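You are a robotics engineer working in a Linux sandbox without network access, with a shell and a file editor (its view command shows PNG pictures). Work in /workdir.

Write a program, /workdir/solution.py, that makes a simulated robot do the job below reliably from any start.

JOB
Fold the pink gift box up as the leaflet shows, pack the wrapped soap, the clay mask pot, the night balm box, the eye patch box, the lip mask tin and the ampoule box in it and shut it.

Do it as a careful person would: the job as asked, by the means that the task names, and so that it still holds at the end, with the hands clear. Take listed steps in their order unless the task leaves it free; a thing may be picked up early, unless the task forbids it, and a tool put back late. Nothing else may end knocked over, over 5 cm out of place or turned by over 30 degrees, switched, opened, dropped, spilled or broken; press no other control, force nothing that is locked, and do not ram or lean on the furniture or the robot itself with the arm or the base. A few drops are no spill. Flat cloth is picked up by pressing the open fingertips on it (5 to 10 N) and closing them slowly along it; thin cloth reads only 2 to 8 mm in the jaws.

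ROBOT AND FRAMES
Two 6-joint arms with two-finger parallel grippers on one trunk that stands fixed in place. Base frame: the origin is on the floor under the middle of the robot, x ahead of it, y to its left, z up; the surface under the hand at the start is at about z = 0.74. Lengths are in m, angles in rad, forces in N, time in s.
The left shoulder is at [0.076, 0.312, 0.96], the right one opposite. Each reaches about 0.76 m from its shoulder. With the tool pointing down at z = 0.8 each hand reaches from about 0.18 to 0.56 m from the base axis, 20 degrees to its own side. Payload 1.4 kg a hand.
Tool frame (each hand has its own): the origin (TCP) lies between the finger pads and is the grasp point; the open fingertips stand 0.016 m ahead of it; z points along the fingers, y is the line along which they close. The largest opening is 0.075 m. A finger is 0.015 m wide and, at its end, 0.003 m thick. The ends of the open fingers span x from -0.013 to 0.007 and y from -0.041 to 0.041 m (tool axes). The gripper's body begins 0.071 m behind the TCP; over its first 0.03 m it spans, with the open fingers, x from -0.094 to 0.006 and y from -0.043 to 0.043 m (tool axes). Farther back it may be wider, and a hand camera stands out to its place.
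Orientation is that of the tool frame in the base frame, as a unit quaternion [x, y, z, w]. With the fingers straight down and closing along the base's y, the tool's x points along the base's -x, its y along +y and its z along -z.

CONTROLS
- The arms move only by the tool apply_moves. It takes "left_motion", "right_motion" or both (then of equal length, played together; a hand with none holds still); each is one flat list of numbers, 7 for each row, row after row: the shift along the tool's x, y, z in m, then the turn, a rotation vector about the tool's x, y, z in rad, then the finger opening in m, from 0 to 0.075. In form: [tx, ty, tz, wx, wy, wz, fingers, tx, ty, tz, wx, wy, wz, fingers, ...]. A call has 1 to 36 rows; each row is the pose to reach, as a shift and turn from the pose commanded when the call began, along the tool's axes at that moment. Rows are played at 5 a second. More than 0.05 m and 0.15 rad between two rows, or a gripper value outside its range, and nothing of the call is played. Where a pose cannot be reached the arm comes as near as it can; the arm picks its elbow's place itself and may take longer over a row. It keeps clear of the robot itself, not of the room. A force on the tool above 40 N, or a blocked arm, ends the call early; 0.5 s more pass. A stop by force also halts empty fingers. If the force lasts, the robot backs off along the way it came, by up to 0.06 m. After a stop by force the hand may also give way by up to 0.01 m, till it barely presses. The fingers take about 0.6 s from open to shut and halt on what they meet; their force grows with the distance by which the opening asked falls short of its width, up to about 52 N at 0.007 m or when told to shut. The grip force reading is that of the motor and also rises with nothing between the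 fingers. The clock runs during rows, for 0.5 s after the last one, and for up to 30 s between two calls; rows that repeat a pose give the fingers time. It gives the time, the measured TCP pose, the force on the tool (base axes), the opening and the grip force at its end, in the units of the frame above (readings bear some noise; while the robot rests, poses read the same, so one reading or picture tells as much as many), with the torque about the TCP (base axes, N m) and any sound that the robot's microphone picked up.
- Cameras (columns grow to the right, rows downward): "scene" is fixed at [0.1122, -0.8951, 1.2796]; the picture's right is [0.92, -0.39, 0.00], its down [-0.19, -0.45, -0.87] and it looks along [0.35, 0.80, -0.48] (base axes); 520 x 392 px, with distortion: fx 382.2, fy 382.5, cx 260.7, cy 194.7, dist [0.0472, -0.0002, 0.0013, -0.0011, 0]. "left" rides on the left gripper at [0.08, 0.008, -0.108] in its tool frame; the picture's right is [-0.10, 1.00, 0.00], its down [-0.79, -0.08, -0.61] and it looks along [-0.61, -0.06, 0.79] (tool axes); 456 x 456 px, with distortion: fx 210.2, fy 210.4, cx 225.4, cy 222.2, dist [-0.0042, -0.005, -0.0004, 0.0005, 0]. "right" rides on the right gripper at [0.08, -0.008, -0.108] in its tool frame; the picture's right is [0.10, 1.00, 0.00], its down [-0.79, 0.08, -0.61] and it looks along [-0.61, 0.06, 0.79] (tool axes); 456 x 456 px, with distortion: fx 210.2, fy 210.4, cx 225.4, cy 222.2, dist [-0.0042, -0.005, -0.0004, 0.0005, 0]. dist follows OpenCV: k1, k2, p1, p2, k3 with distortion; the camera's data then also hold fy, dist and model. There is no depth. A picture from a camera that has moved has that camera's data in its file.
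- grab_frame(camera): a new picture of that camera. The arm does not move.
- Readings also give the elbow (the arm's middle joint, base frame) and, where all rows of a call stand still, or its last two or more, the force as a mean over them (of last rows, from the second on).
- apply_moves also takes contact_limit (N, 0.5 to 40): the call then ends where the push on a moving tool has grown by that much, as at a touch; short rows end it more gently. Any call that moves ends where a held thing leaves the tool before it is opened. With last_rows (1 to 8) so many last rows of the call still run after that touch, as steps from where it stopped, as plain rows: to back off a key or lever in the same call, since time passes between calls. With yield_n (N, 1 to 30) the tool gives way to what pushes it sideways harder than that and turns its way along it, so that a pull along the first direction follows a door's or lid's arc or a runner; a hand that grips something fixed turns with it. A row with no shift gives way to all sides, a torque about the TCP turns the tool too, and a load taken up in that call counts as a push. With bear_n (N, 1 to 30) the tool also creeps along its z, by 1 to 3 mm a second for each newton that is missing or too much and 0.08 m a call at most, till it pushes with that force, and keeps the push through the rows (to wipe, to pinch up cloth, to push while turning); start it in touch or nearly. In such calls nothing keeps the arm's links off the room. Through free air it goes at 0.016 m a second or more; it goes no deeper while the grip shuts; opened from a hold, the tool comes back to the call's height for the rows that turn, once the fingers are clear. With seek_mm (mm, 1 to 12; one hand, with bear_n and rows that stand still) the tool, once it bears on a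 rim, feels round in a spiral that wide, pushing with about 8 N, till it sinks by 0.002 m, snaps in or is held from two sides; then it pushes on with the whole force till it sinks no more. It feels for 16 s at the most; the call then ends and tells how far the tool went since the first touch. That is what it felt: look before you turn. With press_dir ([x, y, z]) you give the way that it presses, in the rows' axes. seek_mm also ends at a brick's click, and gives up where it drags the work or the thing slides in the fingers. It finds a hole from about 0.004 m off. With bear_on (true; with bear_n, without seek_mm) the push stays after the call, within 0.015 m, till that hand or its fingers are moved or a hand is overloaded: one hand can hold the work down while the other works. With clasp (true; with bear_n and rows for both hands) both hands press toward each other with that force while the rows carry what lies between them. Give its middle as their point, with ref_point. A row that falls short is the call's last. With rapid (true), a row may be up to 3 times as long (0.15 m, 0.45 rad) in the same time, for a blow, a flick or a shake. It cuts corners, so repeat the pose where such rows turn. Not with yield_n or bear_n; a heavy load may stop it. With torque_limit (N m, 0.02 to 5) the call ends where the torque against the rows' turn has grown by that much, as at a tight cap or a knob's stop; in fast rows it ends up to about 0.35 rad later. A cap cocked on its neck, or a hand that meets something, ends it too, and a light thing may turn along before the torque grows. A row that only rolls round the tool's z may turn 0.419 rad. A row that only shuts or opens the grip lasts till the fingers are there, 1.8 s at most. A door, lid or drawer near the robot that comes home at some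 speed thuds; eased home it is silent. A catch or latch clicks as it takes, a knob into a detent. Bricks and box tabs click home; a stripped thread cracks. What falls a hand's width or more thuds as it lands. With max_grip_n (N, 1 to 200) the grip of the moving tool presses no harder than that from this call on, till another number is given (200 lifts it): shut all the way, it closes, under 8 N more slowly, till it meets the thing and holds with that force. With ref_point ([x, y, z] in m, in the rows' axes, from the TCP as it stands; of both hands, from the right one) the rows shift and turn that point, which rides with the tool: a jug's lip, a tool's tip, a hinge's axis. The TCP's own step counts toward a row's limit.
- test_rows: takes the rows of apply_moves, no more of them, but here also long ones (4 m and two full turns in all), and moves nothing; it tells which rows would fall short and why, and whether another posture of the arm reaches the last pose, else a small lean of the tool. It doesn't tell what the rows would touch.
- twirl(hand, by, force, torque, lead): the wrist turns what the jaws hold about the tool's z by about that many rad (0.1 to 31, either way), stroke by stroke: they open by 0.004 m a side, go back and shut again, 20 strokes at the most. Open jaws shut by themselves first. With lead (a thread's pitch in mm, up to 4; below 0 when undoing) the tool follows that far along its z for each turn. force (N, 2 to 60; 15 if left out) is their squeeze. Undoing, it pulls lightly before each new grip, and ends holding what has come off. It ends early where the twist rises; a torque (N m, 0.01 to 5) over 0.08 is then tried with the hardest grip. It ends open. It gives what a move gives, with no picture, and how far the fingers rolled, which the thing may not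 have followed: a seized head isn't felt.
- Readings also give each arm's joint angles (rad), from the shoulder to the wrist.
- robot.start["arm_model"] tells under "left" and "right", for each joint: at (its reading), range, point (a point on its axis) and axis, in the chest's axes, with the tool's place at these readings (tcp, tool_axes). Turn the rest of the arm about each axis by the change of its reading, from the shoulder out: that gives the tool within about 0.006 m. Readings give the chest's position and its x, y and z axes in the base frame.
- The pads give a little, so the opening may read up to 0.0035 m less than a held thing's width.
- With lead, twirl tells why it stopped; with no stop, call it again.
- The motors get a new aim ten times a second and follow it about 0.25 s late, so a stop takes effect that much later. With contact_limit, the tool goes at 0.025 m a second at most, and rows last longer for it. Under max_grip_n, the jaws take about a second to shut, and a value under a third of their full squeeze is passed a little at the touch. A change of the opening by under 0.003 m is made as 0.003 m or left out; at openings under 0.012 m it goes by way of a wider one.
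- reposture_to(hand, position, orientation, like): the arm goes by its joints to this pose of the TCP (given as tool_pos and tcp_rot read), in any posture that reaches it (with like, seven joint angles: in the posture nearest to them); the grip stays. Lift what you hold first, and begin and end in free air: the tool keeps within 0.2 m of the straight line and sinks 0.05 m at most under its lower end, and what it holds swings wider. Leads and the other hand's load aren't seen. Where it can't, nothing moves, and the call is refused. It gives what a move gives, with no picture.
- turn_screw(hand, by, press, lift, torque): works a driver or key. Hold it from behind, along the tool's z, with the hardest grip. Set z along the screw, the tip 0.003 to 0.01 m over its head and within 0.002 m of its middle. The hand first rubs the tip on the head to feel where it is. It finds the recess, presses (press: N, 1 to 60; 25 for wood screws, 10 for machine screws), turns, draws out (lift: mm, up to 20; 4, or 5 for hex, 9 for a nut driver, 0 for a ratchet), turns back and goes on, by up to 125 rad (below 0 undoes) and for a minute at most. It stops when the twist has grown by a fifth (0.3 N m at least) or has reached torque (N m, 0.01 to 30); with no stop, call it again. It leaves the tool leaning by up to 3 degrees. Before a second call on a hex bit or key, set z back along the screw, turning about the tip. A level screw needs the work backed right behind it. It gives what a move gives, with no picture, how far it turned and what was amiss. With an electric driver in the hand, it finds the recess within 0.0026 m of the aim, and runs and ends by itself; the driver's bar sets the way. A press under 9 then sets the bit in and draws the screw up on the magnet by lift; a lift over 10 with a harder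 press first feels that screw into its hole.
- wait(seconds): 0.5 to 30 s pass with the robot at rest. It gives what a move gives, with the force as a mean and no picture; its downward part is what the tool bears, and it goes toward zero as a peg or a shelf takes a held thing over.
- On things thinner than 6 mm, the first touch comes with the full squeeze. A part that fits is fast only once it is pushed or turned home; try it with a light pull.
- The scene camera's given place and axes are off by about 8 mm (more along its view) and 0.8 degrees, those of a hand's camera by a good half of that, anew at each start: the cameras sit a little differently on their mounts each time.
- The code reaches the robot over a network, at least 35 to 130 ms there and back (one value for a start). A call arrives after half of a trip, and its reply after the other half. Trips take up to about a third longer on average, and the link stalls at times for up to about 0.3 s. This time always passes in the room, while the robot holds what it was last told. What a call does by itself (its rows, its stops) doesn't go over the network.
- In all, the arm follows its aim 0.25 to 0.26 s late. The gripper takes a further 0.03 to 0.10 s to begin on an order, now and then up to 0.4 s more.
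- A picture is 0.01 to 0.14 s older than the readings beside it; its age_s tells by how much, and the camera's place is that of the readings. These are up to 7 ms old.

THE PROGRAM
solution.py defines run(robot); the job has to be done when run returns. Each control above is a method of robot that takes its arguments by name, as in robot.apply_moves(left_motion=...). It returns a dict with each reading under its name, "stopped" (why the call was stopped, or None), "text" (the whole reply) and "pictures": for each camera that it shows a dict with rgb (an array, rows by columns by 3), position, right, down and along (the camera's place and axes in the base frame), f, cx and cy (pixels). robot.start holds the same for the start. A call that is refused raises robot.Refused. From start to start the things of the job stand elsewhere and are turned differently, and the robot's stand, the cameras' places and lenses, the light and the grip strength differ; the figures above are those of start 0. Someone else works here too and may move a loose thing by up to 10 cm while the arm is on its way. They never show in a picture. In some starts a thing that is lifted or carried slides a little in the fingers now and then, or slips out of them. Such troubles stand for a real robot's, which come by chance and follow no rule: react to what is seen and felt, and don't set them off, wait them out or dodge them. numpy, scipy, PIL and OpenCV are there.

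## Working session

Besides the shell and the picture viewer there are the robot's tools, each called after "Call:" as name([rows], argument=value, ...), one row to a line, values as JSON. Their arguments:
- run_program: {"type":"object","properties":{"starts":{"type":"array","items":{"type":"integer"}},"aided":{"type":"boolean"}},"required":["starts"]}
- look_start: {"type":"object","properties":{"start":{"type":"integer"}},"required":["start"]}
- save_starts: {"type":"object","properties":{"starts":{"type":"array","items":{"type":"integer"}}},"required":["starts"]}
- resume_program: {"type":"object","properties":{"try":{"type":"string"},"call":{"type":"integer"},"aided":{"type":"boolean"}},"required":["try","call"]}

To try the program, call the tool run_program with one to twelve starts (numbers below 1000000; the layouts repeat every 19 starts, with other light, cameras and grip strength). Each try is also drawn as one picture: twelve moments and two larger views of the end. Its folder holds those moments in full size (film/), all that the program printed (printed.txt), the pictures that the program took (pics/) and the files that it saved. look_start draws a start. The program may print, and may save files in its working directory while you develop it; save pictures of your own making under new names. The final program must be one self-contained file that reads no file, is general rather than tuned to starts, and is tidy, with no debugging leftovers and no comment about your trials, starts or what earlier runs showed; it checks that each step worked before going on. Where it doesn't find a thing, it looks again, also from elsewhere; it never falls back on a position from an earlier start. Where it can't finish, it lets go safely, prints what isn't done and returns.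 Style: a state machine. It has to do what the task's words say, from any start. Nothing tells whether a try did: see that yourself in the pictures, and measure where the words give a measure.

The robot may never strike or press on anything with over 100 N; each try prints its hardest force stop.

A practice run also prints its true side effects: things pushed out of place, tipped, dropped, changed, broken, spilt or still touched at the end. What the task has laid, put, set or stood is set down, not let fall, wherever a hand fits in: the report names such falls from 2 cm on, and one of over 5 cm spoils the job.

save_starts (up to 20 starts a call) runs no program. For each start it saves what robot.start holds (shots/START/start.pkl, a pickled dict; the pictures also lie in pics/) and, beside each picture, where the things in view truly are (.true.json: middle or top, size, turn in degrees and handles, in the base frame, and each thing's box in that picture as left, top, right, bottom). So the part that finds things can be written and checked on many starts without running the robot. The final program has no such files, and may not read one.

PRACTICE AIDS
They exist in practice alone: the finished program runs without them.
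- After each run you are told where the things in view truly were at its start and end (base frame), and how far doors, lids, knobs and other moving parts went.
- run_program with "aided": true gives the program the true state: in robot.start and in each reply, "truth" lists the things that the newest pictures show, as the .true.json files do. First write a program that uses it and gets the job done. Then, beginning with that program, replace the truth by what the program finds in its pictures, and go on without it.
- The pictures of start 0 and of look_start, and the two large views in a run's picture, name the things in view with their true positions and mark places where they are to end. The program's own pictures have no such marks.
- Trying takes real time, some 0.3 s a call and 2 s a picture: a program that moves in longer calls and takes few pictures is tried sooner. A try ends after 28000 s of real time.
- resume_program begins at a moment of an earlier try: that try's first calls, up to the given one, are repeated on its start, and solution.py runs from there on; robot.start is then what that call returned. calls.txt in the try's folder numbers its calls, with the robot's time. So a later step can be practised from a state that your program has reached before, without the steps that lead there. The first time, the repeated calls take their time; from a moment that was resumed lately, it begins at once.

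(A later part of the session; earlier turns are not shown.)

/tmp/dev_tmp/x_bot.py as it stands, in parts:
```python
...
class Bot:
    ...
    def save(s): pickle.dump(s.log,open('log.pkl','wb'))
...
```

View /tmp/a.png

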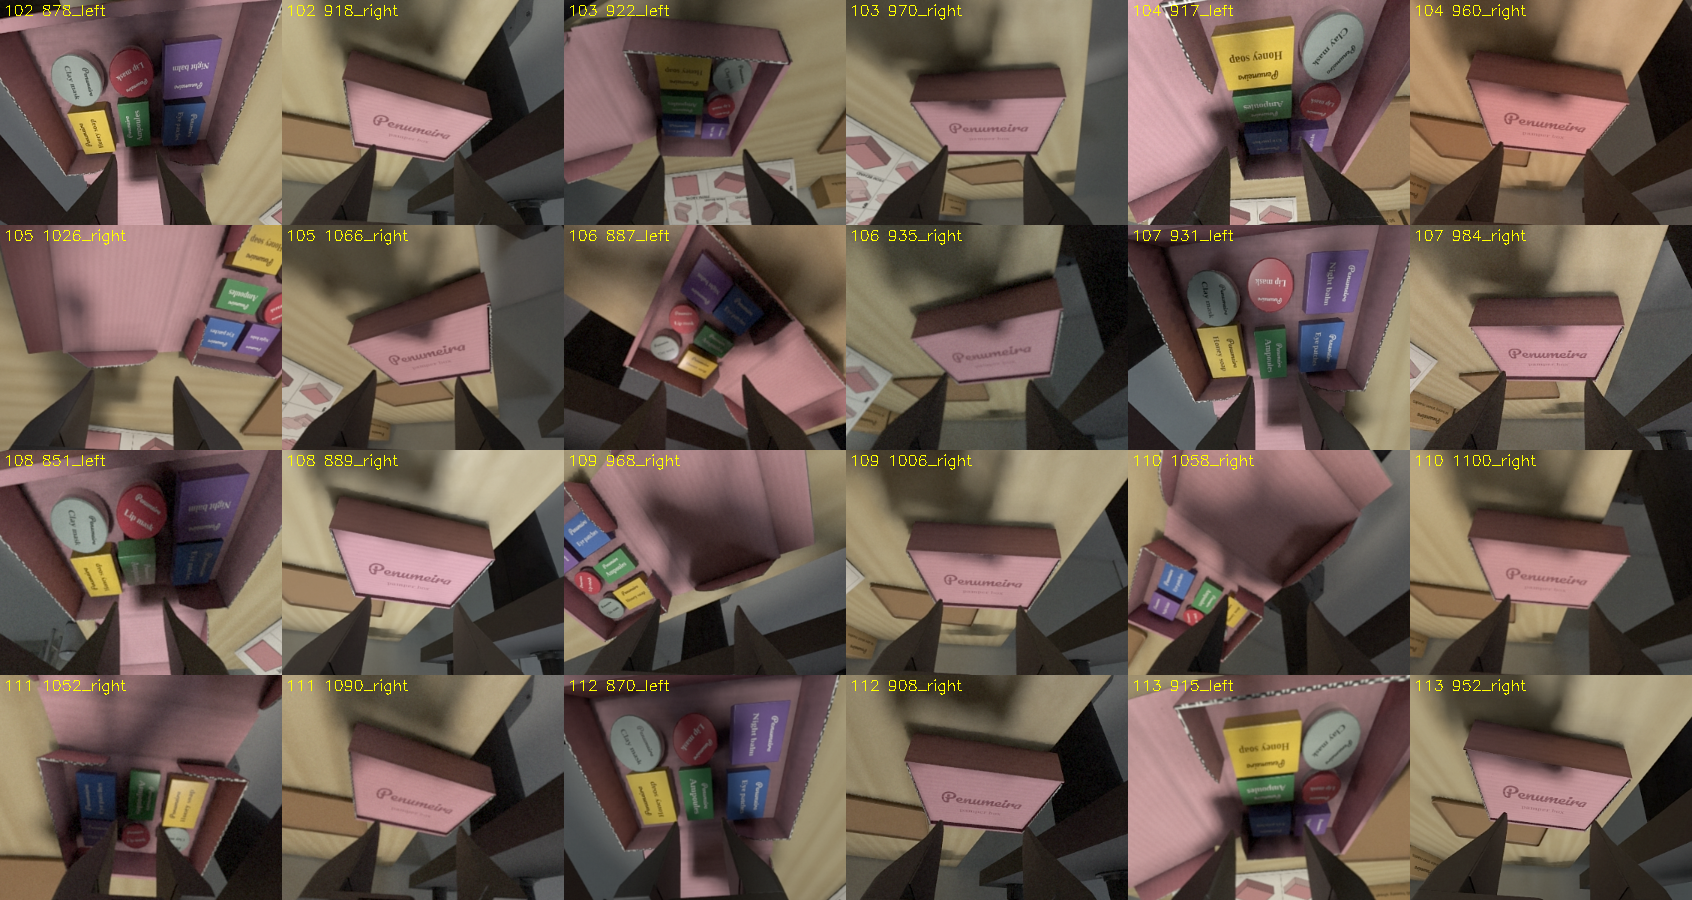

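```bash
cd /workdir && ls runs | grep '^098' ; ls runs/098_start110; cat runs/098_start110/printed.txt | tail -40; grep -n "open(\|import \|pickle\|imwrite\|\.save" solution.py
```

```text
098_start102
098_start103
098_start104
098_start105
098_start106
098_start107
098_start108
098_start109
098_start110
098_start111
098_start112
098_start113
calls.txt
film
film.png
pics
printed.txt
solution.py
pack the goods: the left hand was stopped: stopped in row 5 (left hand): the held thing left the tool; the commanded pose is now the measured one
The box is packed and shut.
8:import collections
9:import contextlib
10:import copy
11:import itertools
12:import math
13:import re
15:import cv2
16:import numpy as np
17:from scipy.linalg import block_diag
18:from scipy.spatial.distance import cdist
19:from scipy.spatial.transform import Rotation
```

```bash
cd /workdir && python3 - <<'E'
import glob,numpy as np,cv2
from PIL import Image
rows=[]
for s,last in ((105,1026),(110,1058)):
    fs=sorted((f for f in glob.glob(f'runs/098_start{s}/pics/*.png') if 'scene' not in f),key=lambda f:int(f.split('/')[-1].split('_')[0]))
    fs=[f for f in fs if int(f.split('/')[-1].split('_')[0])<=last+12][-10:]
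    ims=[]
    for f in fs:
        a=np.array(Image.open(f).convert('RGB')); a=(255*(a/255)**0.75).astype(np.uint8); a=cv2.resize(a,(340,340)); cv2.putText(a,f'{s} '+f.split('/')[-1][:-4],(3,15),0,0.5,(255,255,0),1); ims.append(a)
    rows+= [np.hstack(ims[:5]),np.hstack(ims[5:])]
Image.fromarray(np.vstack(rows)).save('/tmp/b.png')
E
cmp solution.py runs/098_start110/solution.py && echo same
```

```text
same
```

View /tmp/b.png

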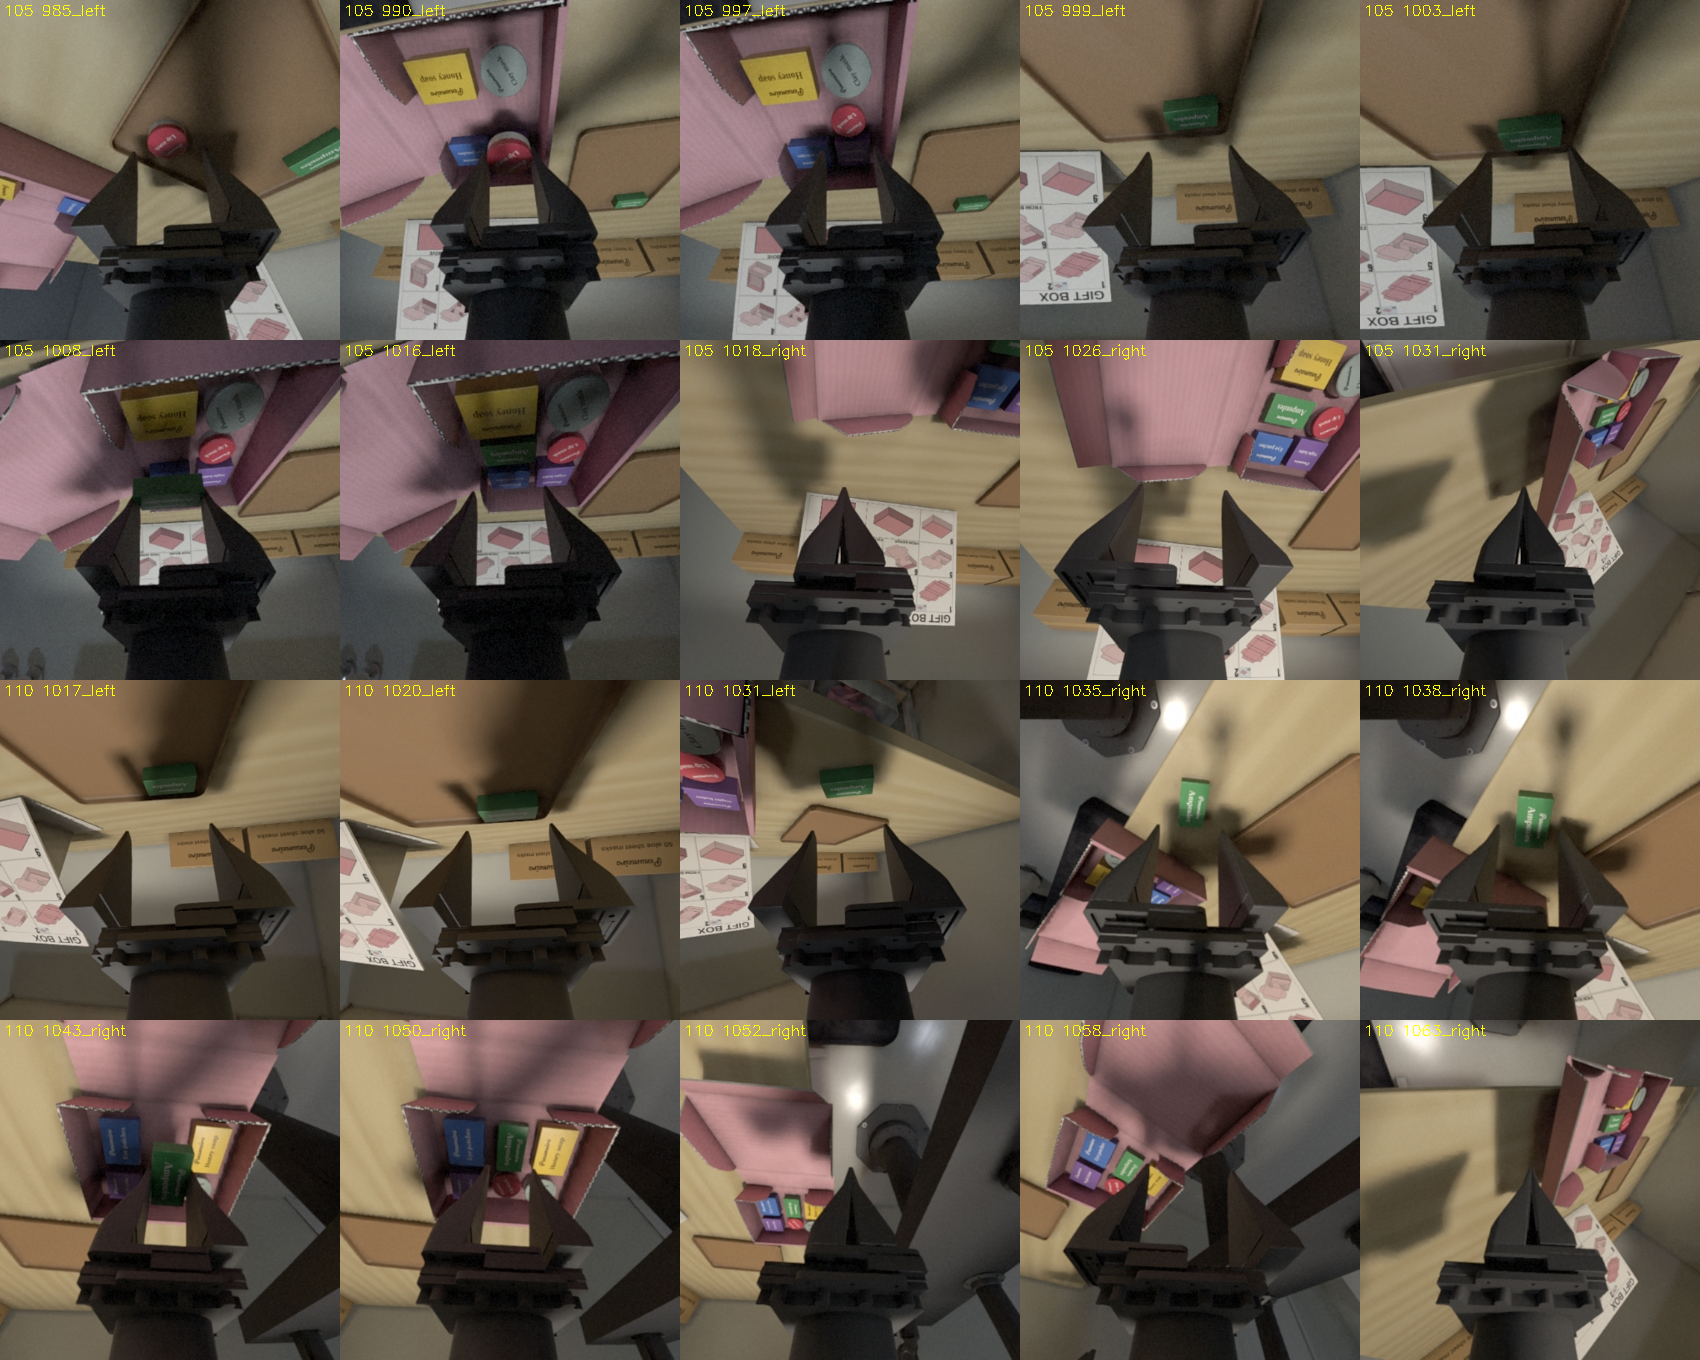

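View /workdir/runs/098_start110/film.png

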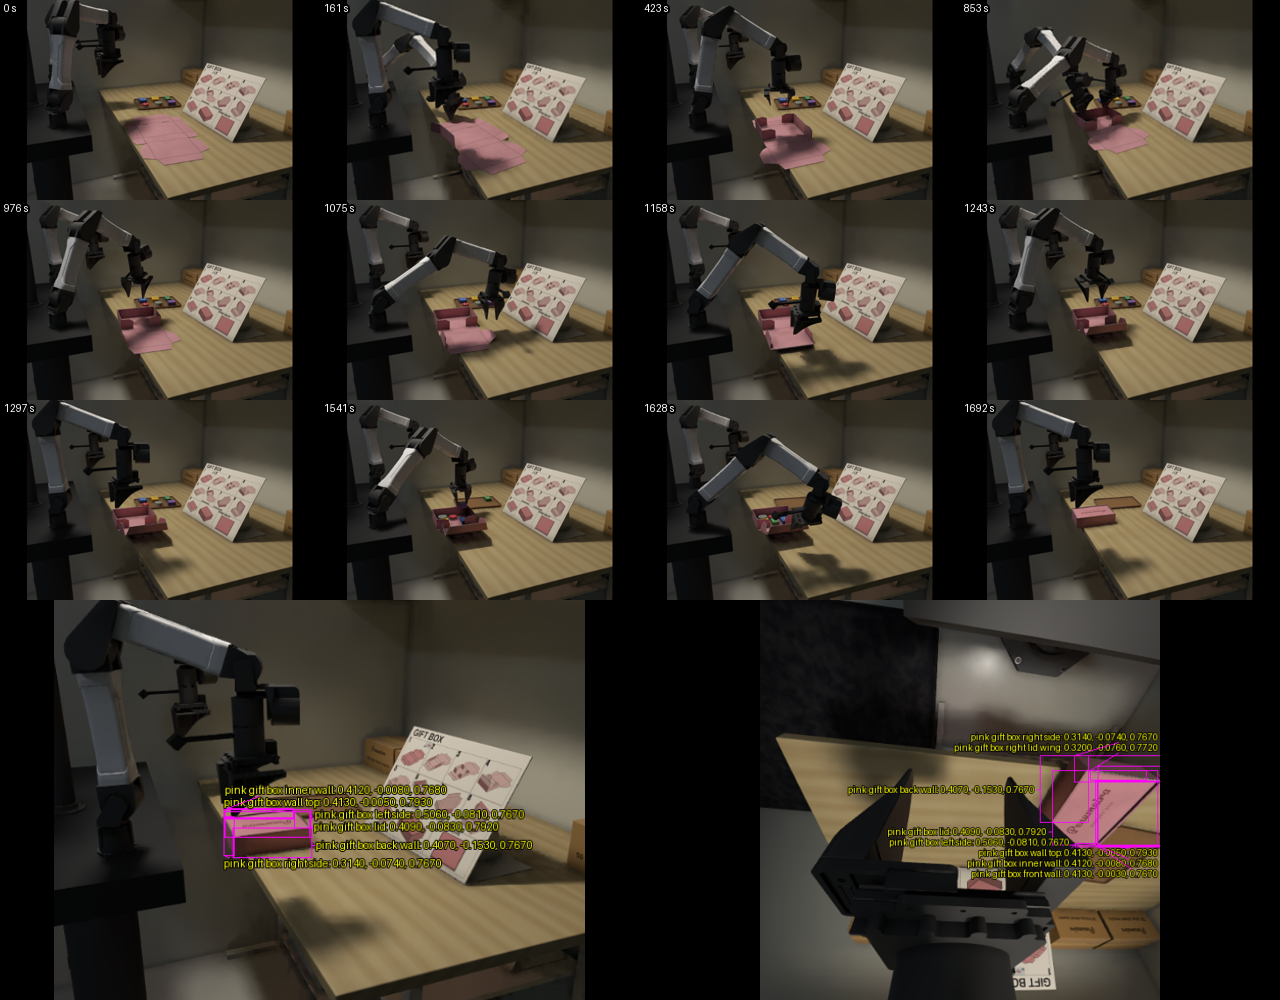

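```bash
cd /workdir && grep -n "left the tool" runs/098_start110/calls.txt | cut -c1-300; N=$(grep -n "left the tool" runs/098_start110/calls.txt | head -1 | cut -d: -f1); if [ -n "$N" ]; then sed -n "$((N-8)),$((N+10))p" runs/098_start110/calls.txt | cut -c1-260; else head -3 runs/098_start110/calls.txt | cut -c1-300; grep -n -i "stop" runs/098_start110/calls.txt | tail | cut -c1-260; fi; ls runs/098_start110/pics | grep png | sort -n | tail -50 | tr '\n' ' '
```

```text
1 0.1 s grab_frame
2 0.1 s grab_frame
3 0.2 s grab_frame
894_right.png 896_left.png 899_left.png 906_left.png 907_scene.png 913_left.png 915_left.png 918_left.png 924_left.png 927_left.png 930_left.png 940_left.png 944_right.png 948_right.png 954_right.png 955_scene.png 961_right.png 963_left.png 966_left.png 973_left.png 974_scene.png 980_left.png 982_left.png 984_left.png 996_left.png 1000_right.png 1003_right.png 1008_right.png 1009_scene.png 1015_right.png 1017_left.png 1020_left.png 1031_left.png 1035_right.png 1038_right.png 1043_right.png 1044_scene.png 1050_right.png 1052_right.png 1053_scene.png 1058_right.png 1059_scene.png 1063_right.png 1064_scene.png 1074_left.png 1075_scene.png 1077_left.png 1078_scene.png 1100_right.png 1101_scene.png 
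```

```bash
cd /workdir && sed -n 862,945p runs/098_start110/calls.txt | tr '\n' ';' | cut -c1-3000; echo; python3 - <<'E'
import glob,numpy as np,cv2
from PIL import Image
fs=sorted((f for f in glob.glob('runs/098_start110/pics/*.png') if 'scene' not in f),key=lambda f:int(f.split('/')[-1].split('_')[0]))
fs=[f for f in fs if 860<=int(f.split('/')[-1].split('_')[0])<=1015][-30:]
ims=[]
for f in fs:
    a=np.array(Image.open(f).convert('RGB'))[:330,30:426]; a=(255*(a/255)**0.75).astype(np.uint8); a=cv2.resize(a,(282,235)); cv2.putText(a,f.split('/')[-1][:-4],(3,15),0,0.5,(255,255,0),1); ims.append(a)
while len(ims)%6: ims.append(0*ims[0])
Image.fromarray(np.vstack([np.hstack(ims[r:r+6]) for r in range(0,len(ims),6)])).save('/tmp/b.png')
E
```

```text
862 1369.5 s apply_moves;863 1371.0 s apply_moves;864 1371.8 s apply_moves;865 1376.2 s apply_moves;866 1380.5 s apply_moves;867 1380.6 s grab_frame;868 1380.7 s grab_frame;869 1382.0 s apply_moves;870 1383.0 s apply_moves;871 1384.3 s apply_moves;872 1385.5 s apply_moves;873 1387.1 s apply_moves;874 1387.1 s grab_frame;875 1393.4 s apply_moves;876 1393.5 s grab_frame;877 1395.2 s apply_moves;878 1396.1 s apply_moves;879 1396.2 s grab_frame;880 1398.2 s apply_moves;881 1403.7 s apply_moves;882 1405.7 s apply_moves;883 1406.7 s apply_moves;884 1411.1 s apply_moves;885 1411.2 s grab_frame;886 1412.4 s apply_moves;887 1417.0 s apply_moves;888 1417.0 s grab_frame;889 1418.7 s apply_moves;890 1419.7 s apply_moves;891 1419.7 s grab_frame;892 1421.6 s apply_moves;893 1424.2 s apply_moves;894 1425.7 s apply_moves;895 1428.9 s apply_moves;896 1430.1 s apply_moves;897 1431.0 s apply_moves;898 1432.4 s apply_moves;899 1433.8 s apply_moves;900 1435.4 s apply_moves;901 1435.5 s grab_frame;902 1438.3 s apply_moves;903 1440.5 s apply_moves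;904 1445.5 s apply_moves;905 1445.5 s grab_frame;906 1447.2 s apply_moves;907 1448.2 s apply_moves;908 1449.1 s apply_moves;909 1449.2 s grab_frame;910 1451.1 s apply_moves;911 1453.9 s apply_moves;912 1455.9 s apply_moves;913 1459.4 s apply_moves;914 1459.5 s grab_frame;915 1459.6 s grab_frame;916 1460.9 s apply_moves;917 1461.9 s apply_moves;918 1463.2 s apply_moves;919 1464.4 s apply_moves;920 1466.0 s apply_moves;921 1466.1 s grab_frame;922 1472.3 s apply_moves;923 1472.3 s grab_frame;924 1474.0 s apply_moves;925 1475.0 s apply_moves;926 1475.0 s grab_frame;927 1476.9 s apply_moves;928 1479.7 s apply_moves;929 1481.2 s apply_moves;930 1482.0 s apply_moves;931 1486.0 s apply_moves;932 1488.9 s apply_moves;933 1489.0 s grab_frame;934 1489.0 s grab_frame;935 1490.6 s apply_moves;936 1491.6 s apply_moves;937 1492.9 s apply_moves;938 1494.5 s apply_moves;939 1496.1 s apply_moves;940 1496.1 s grab_frame;941 1500.0 s apply_moves;942 1500.1 s grab_frame;943 1501.7 s apply_moves;944 1501.7 s grab_frame;945 1503.6 s apply_moves;
```

View /tmp/b.png

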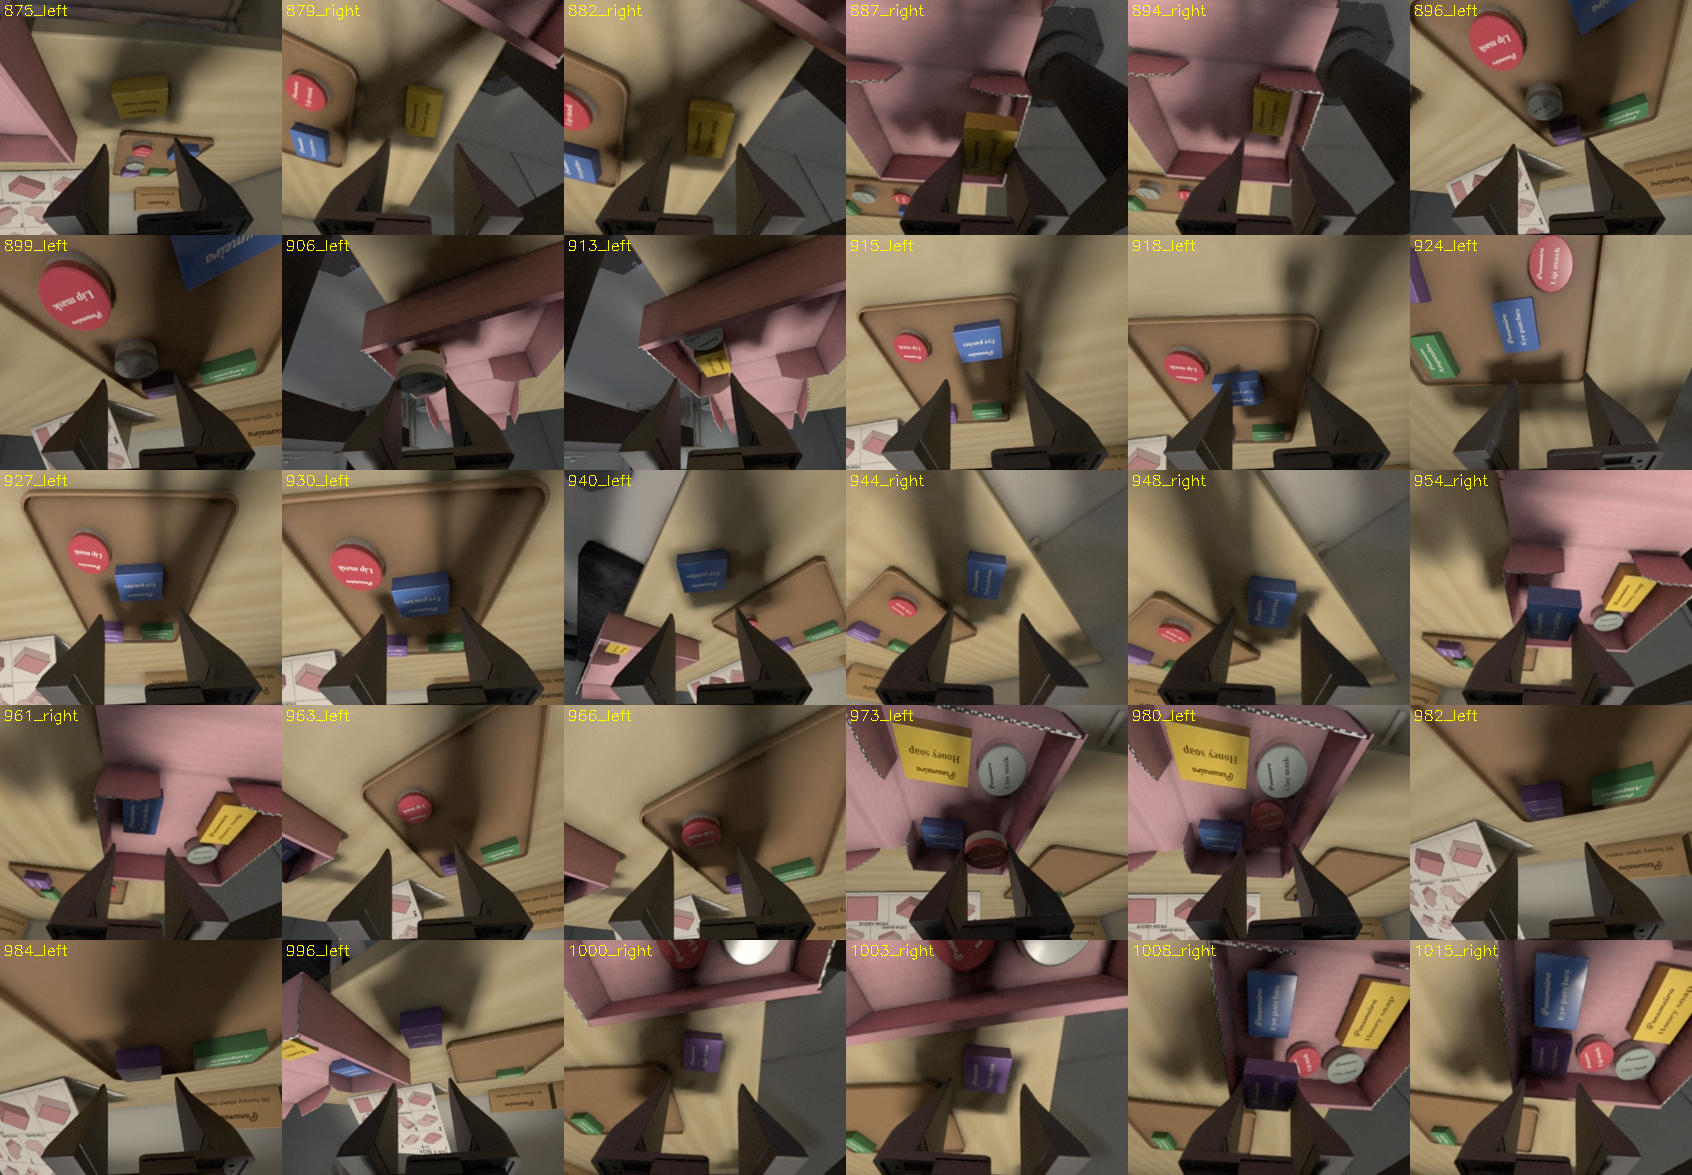

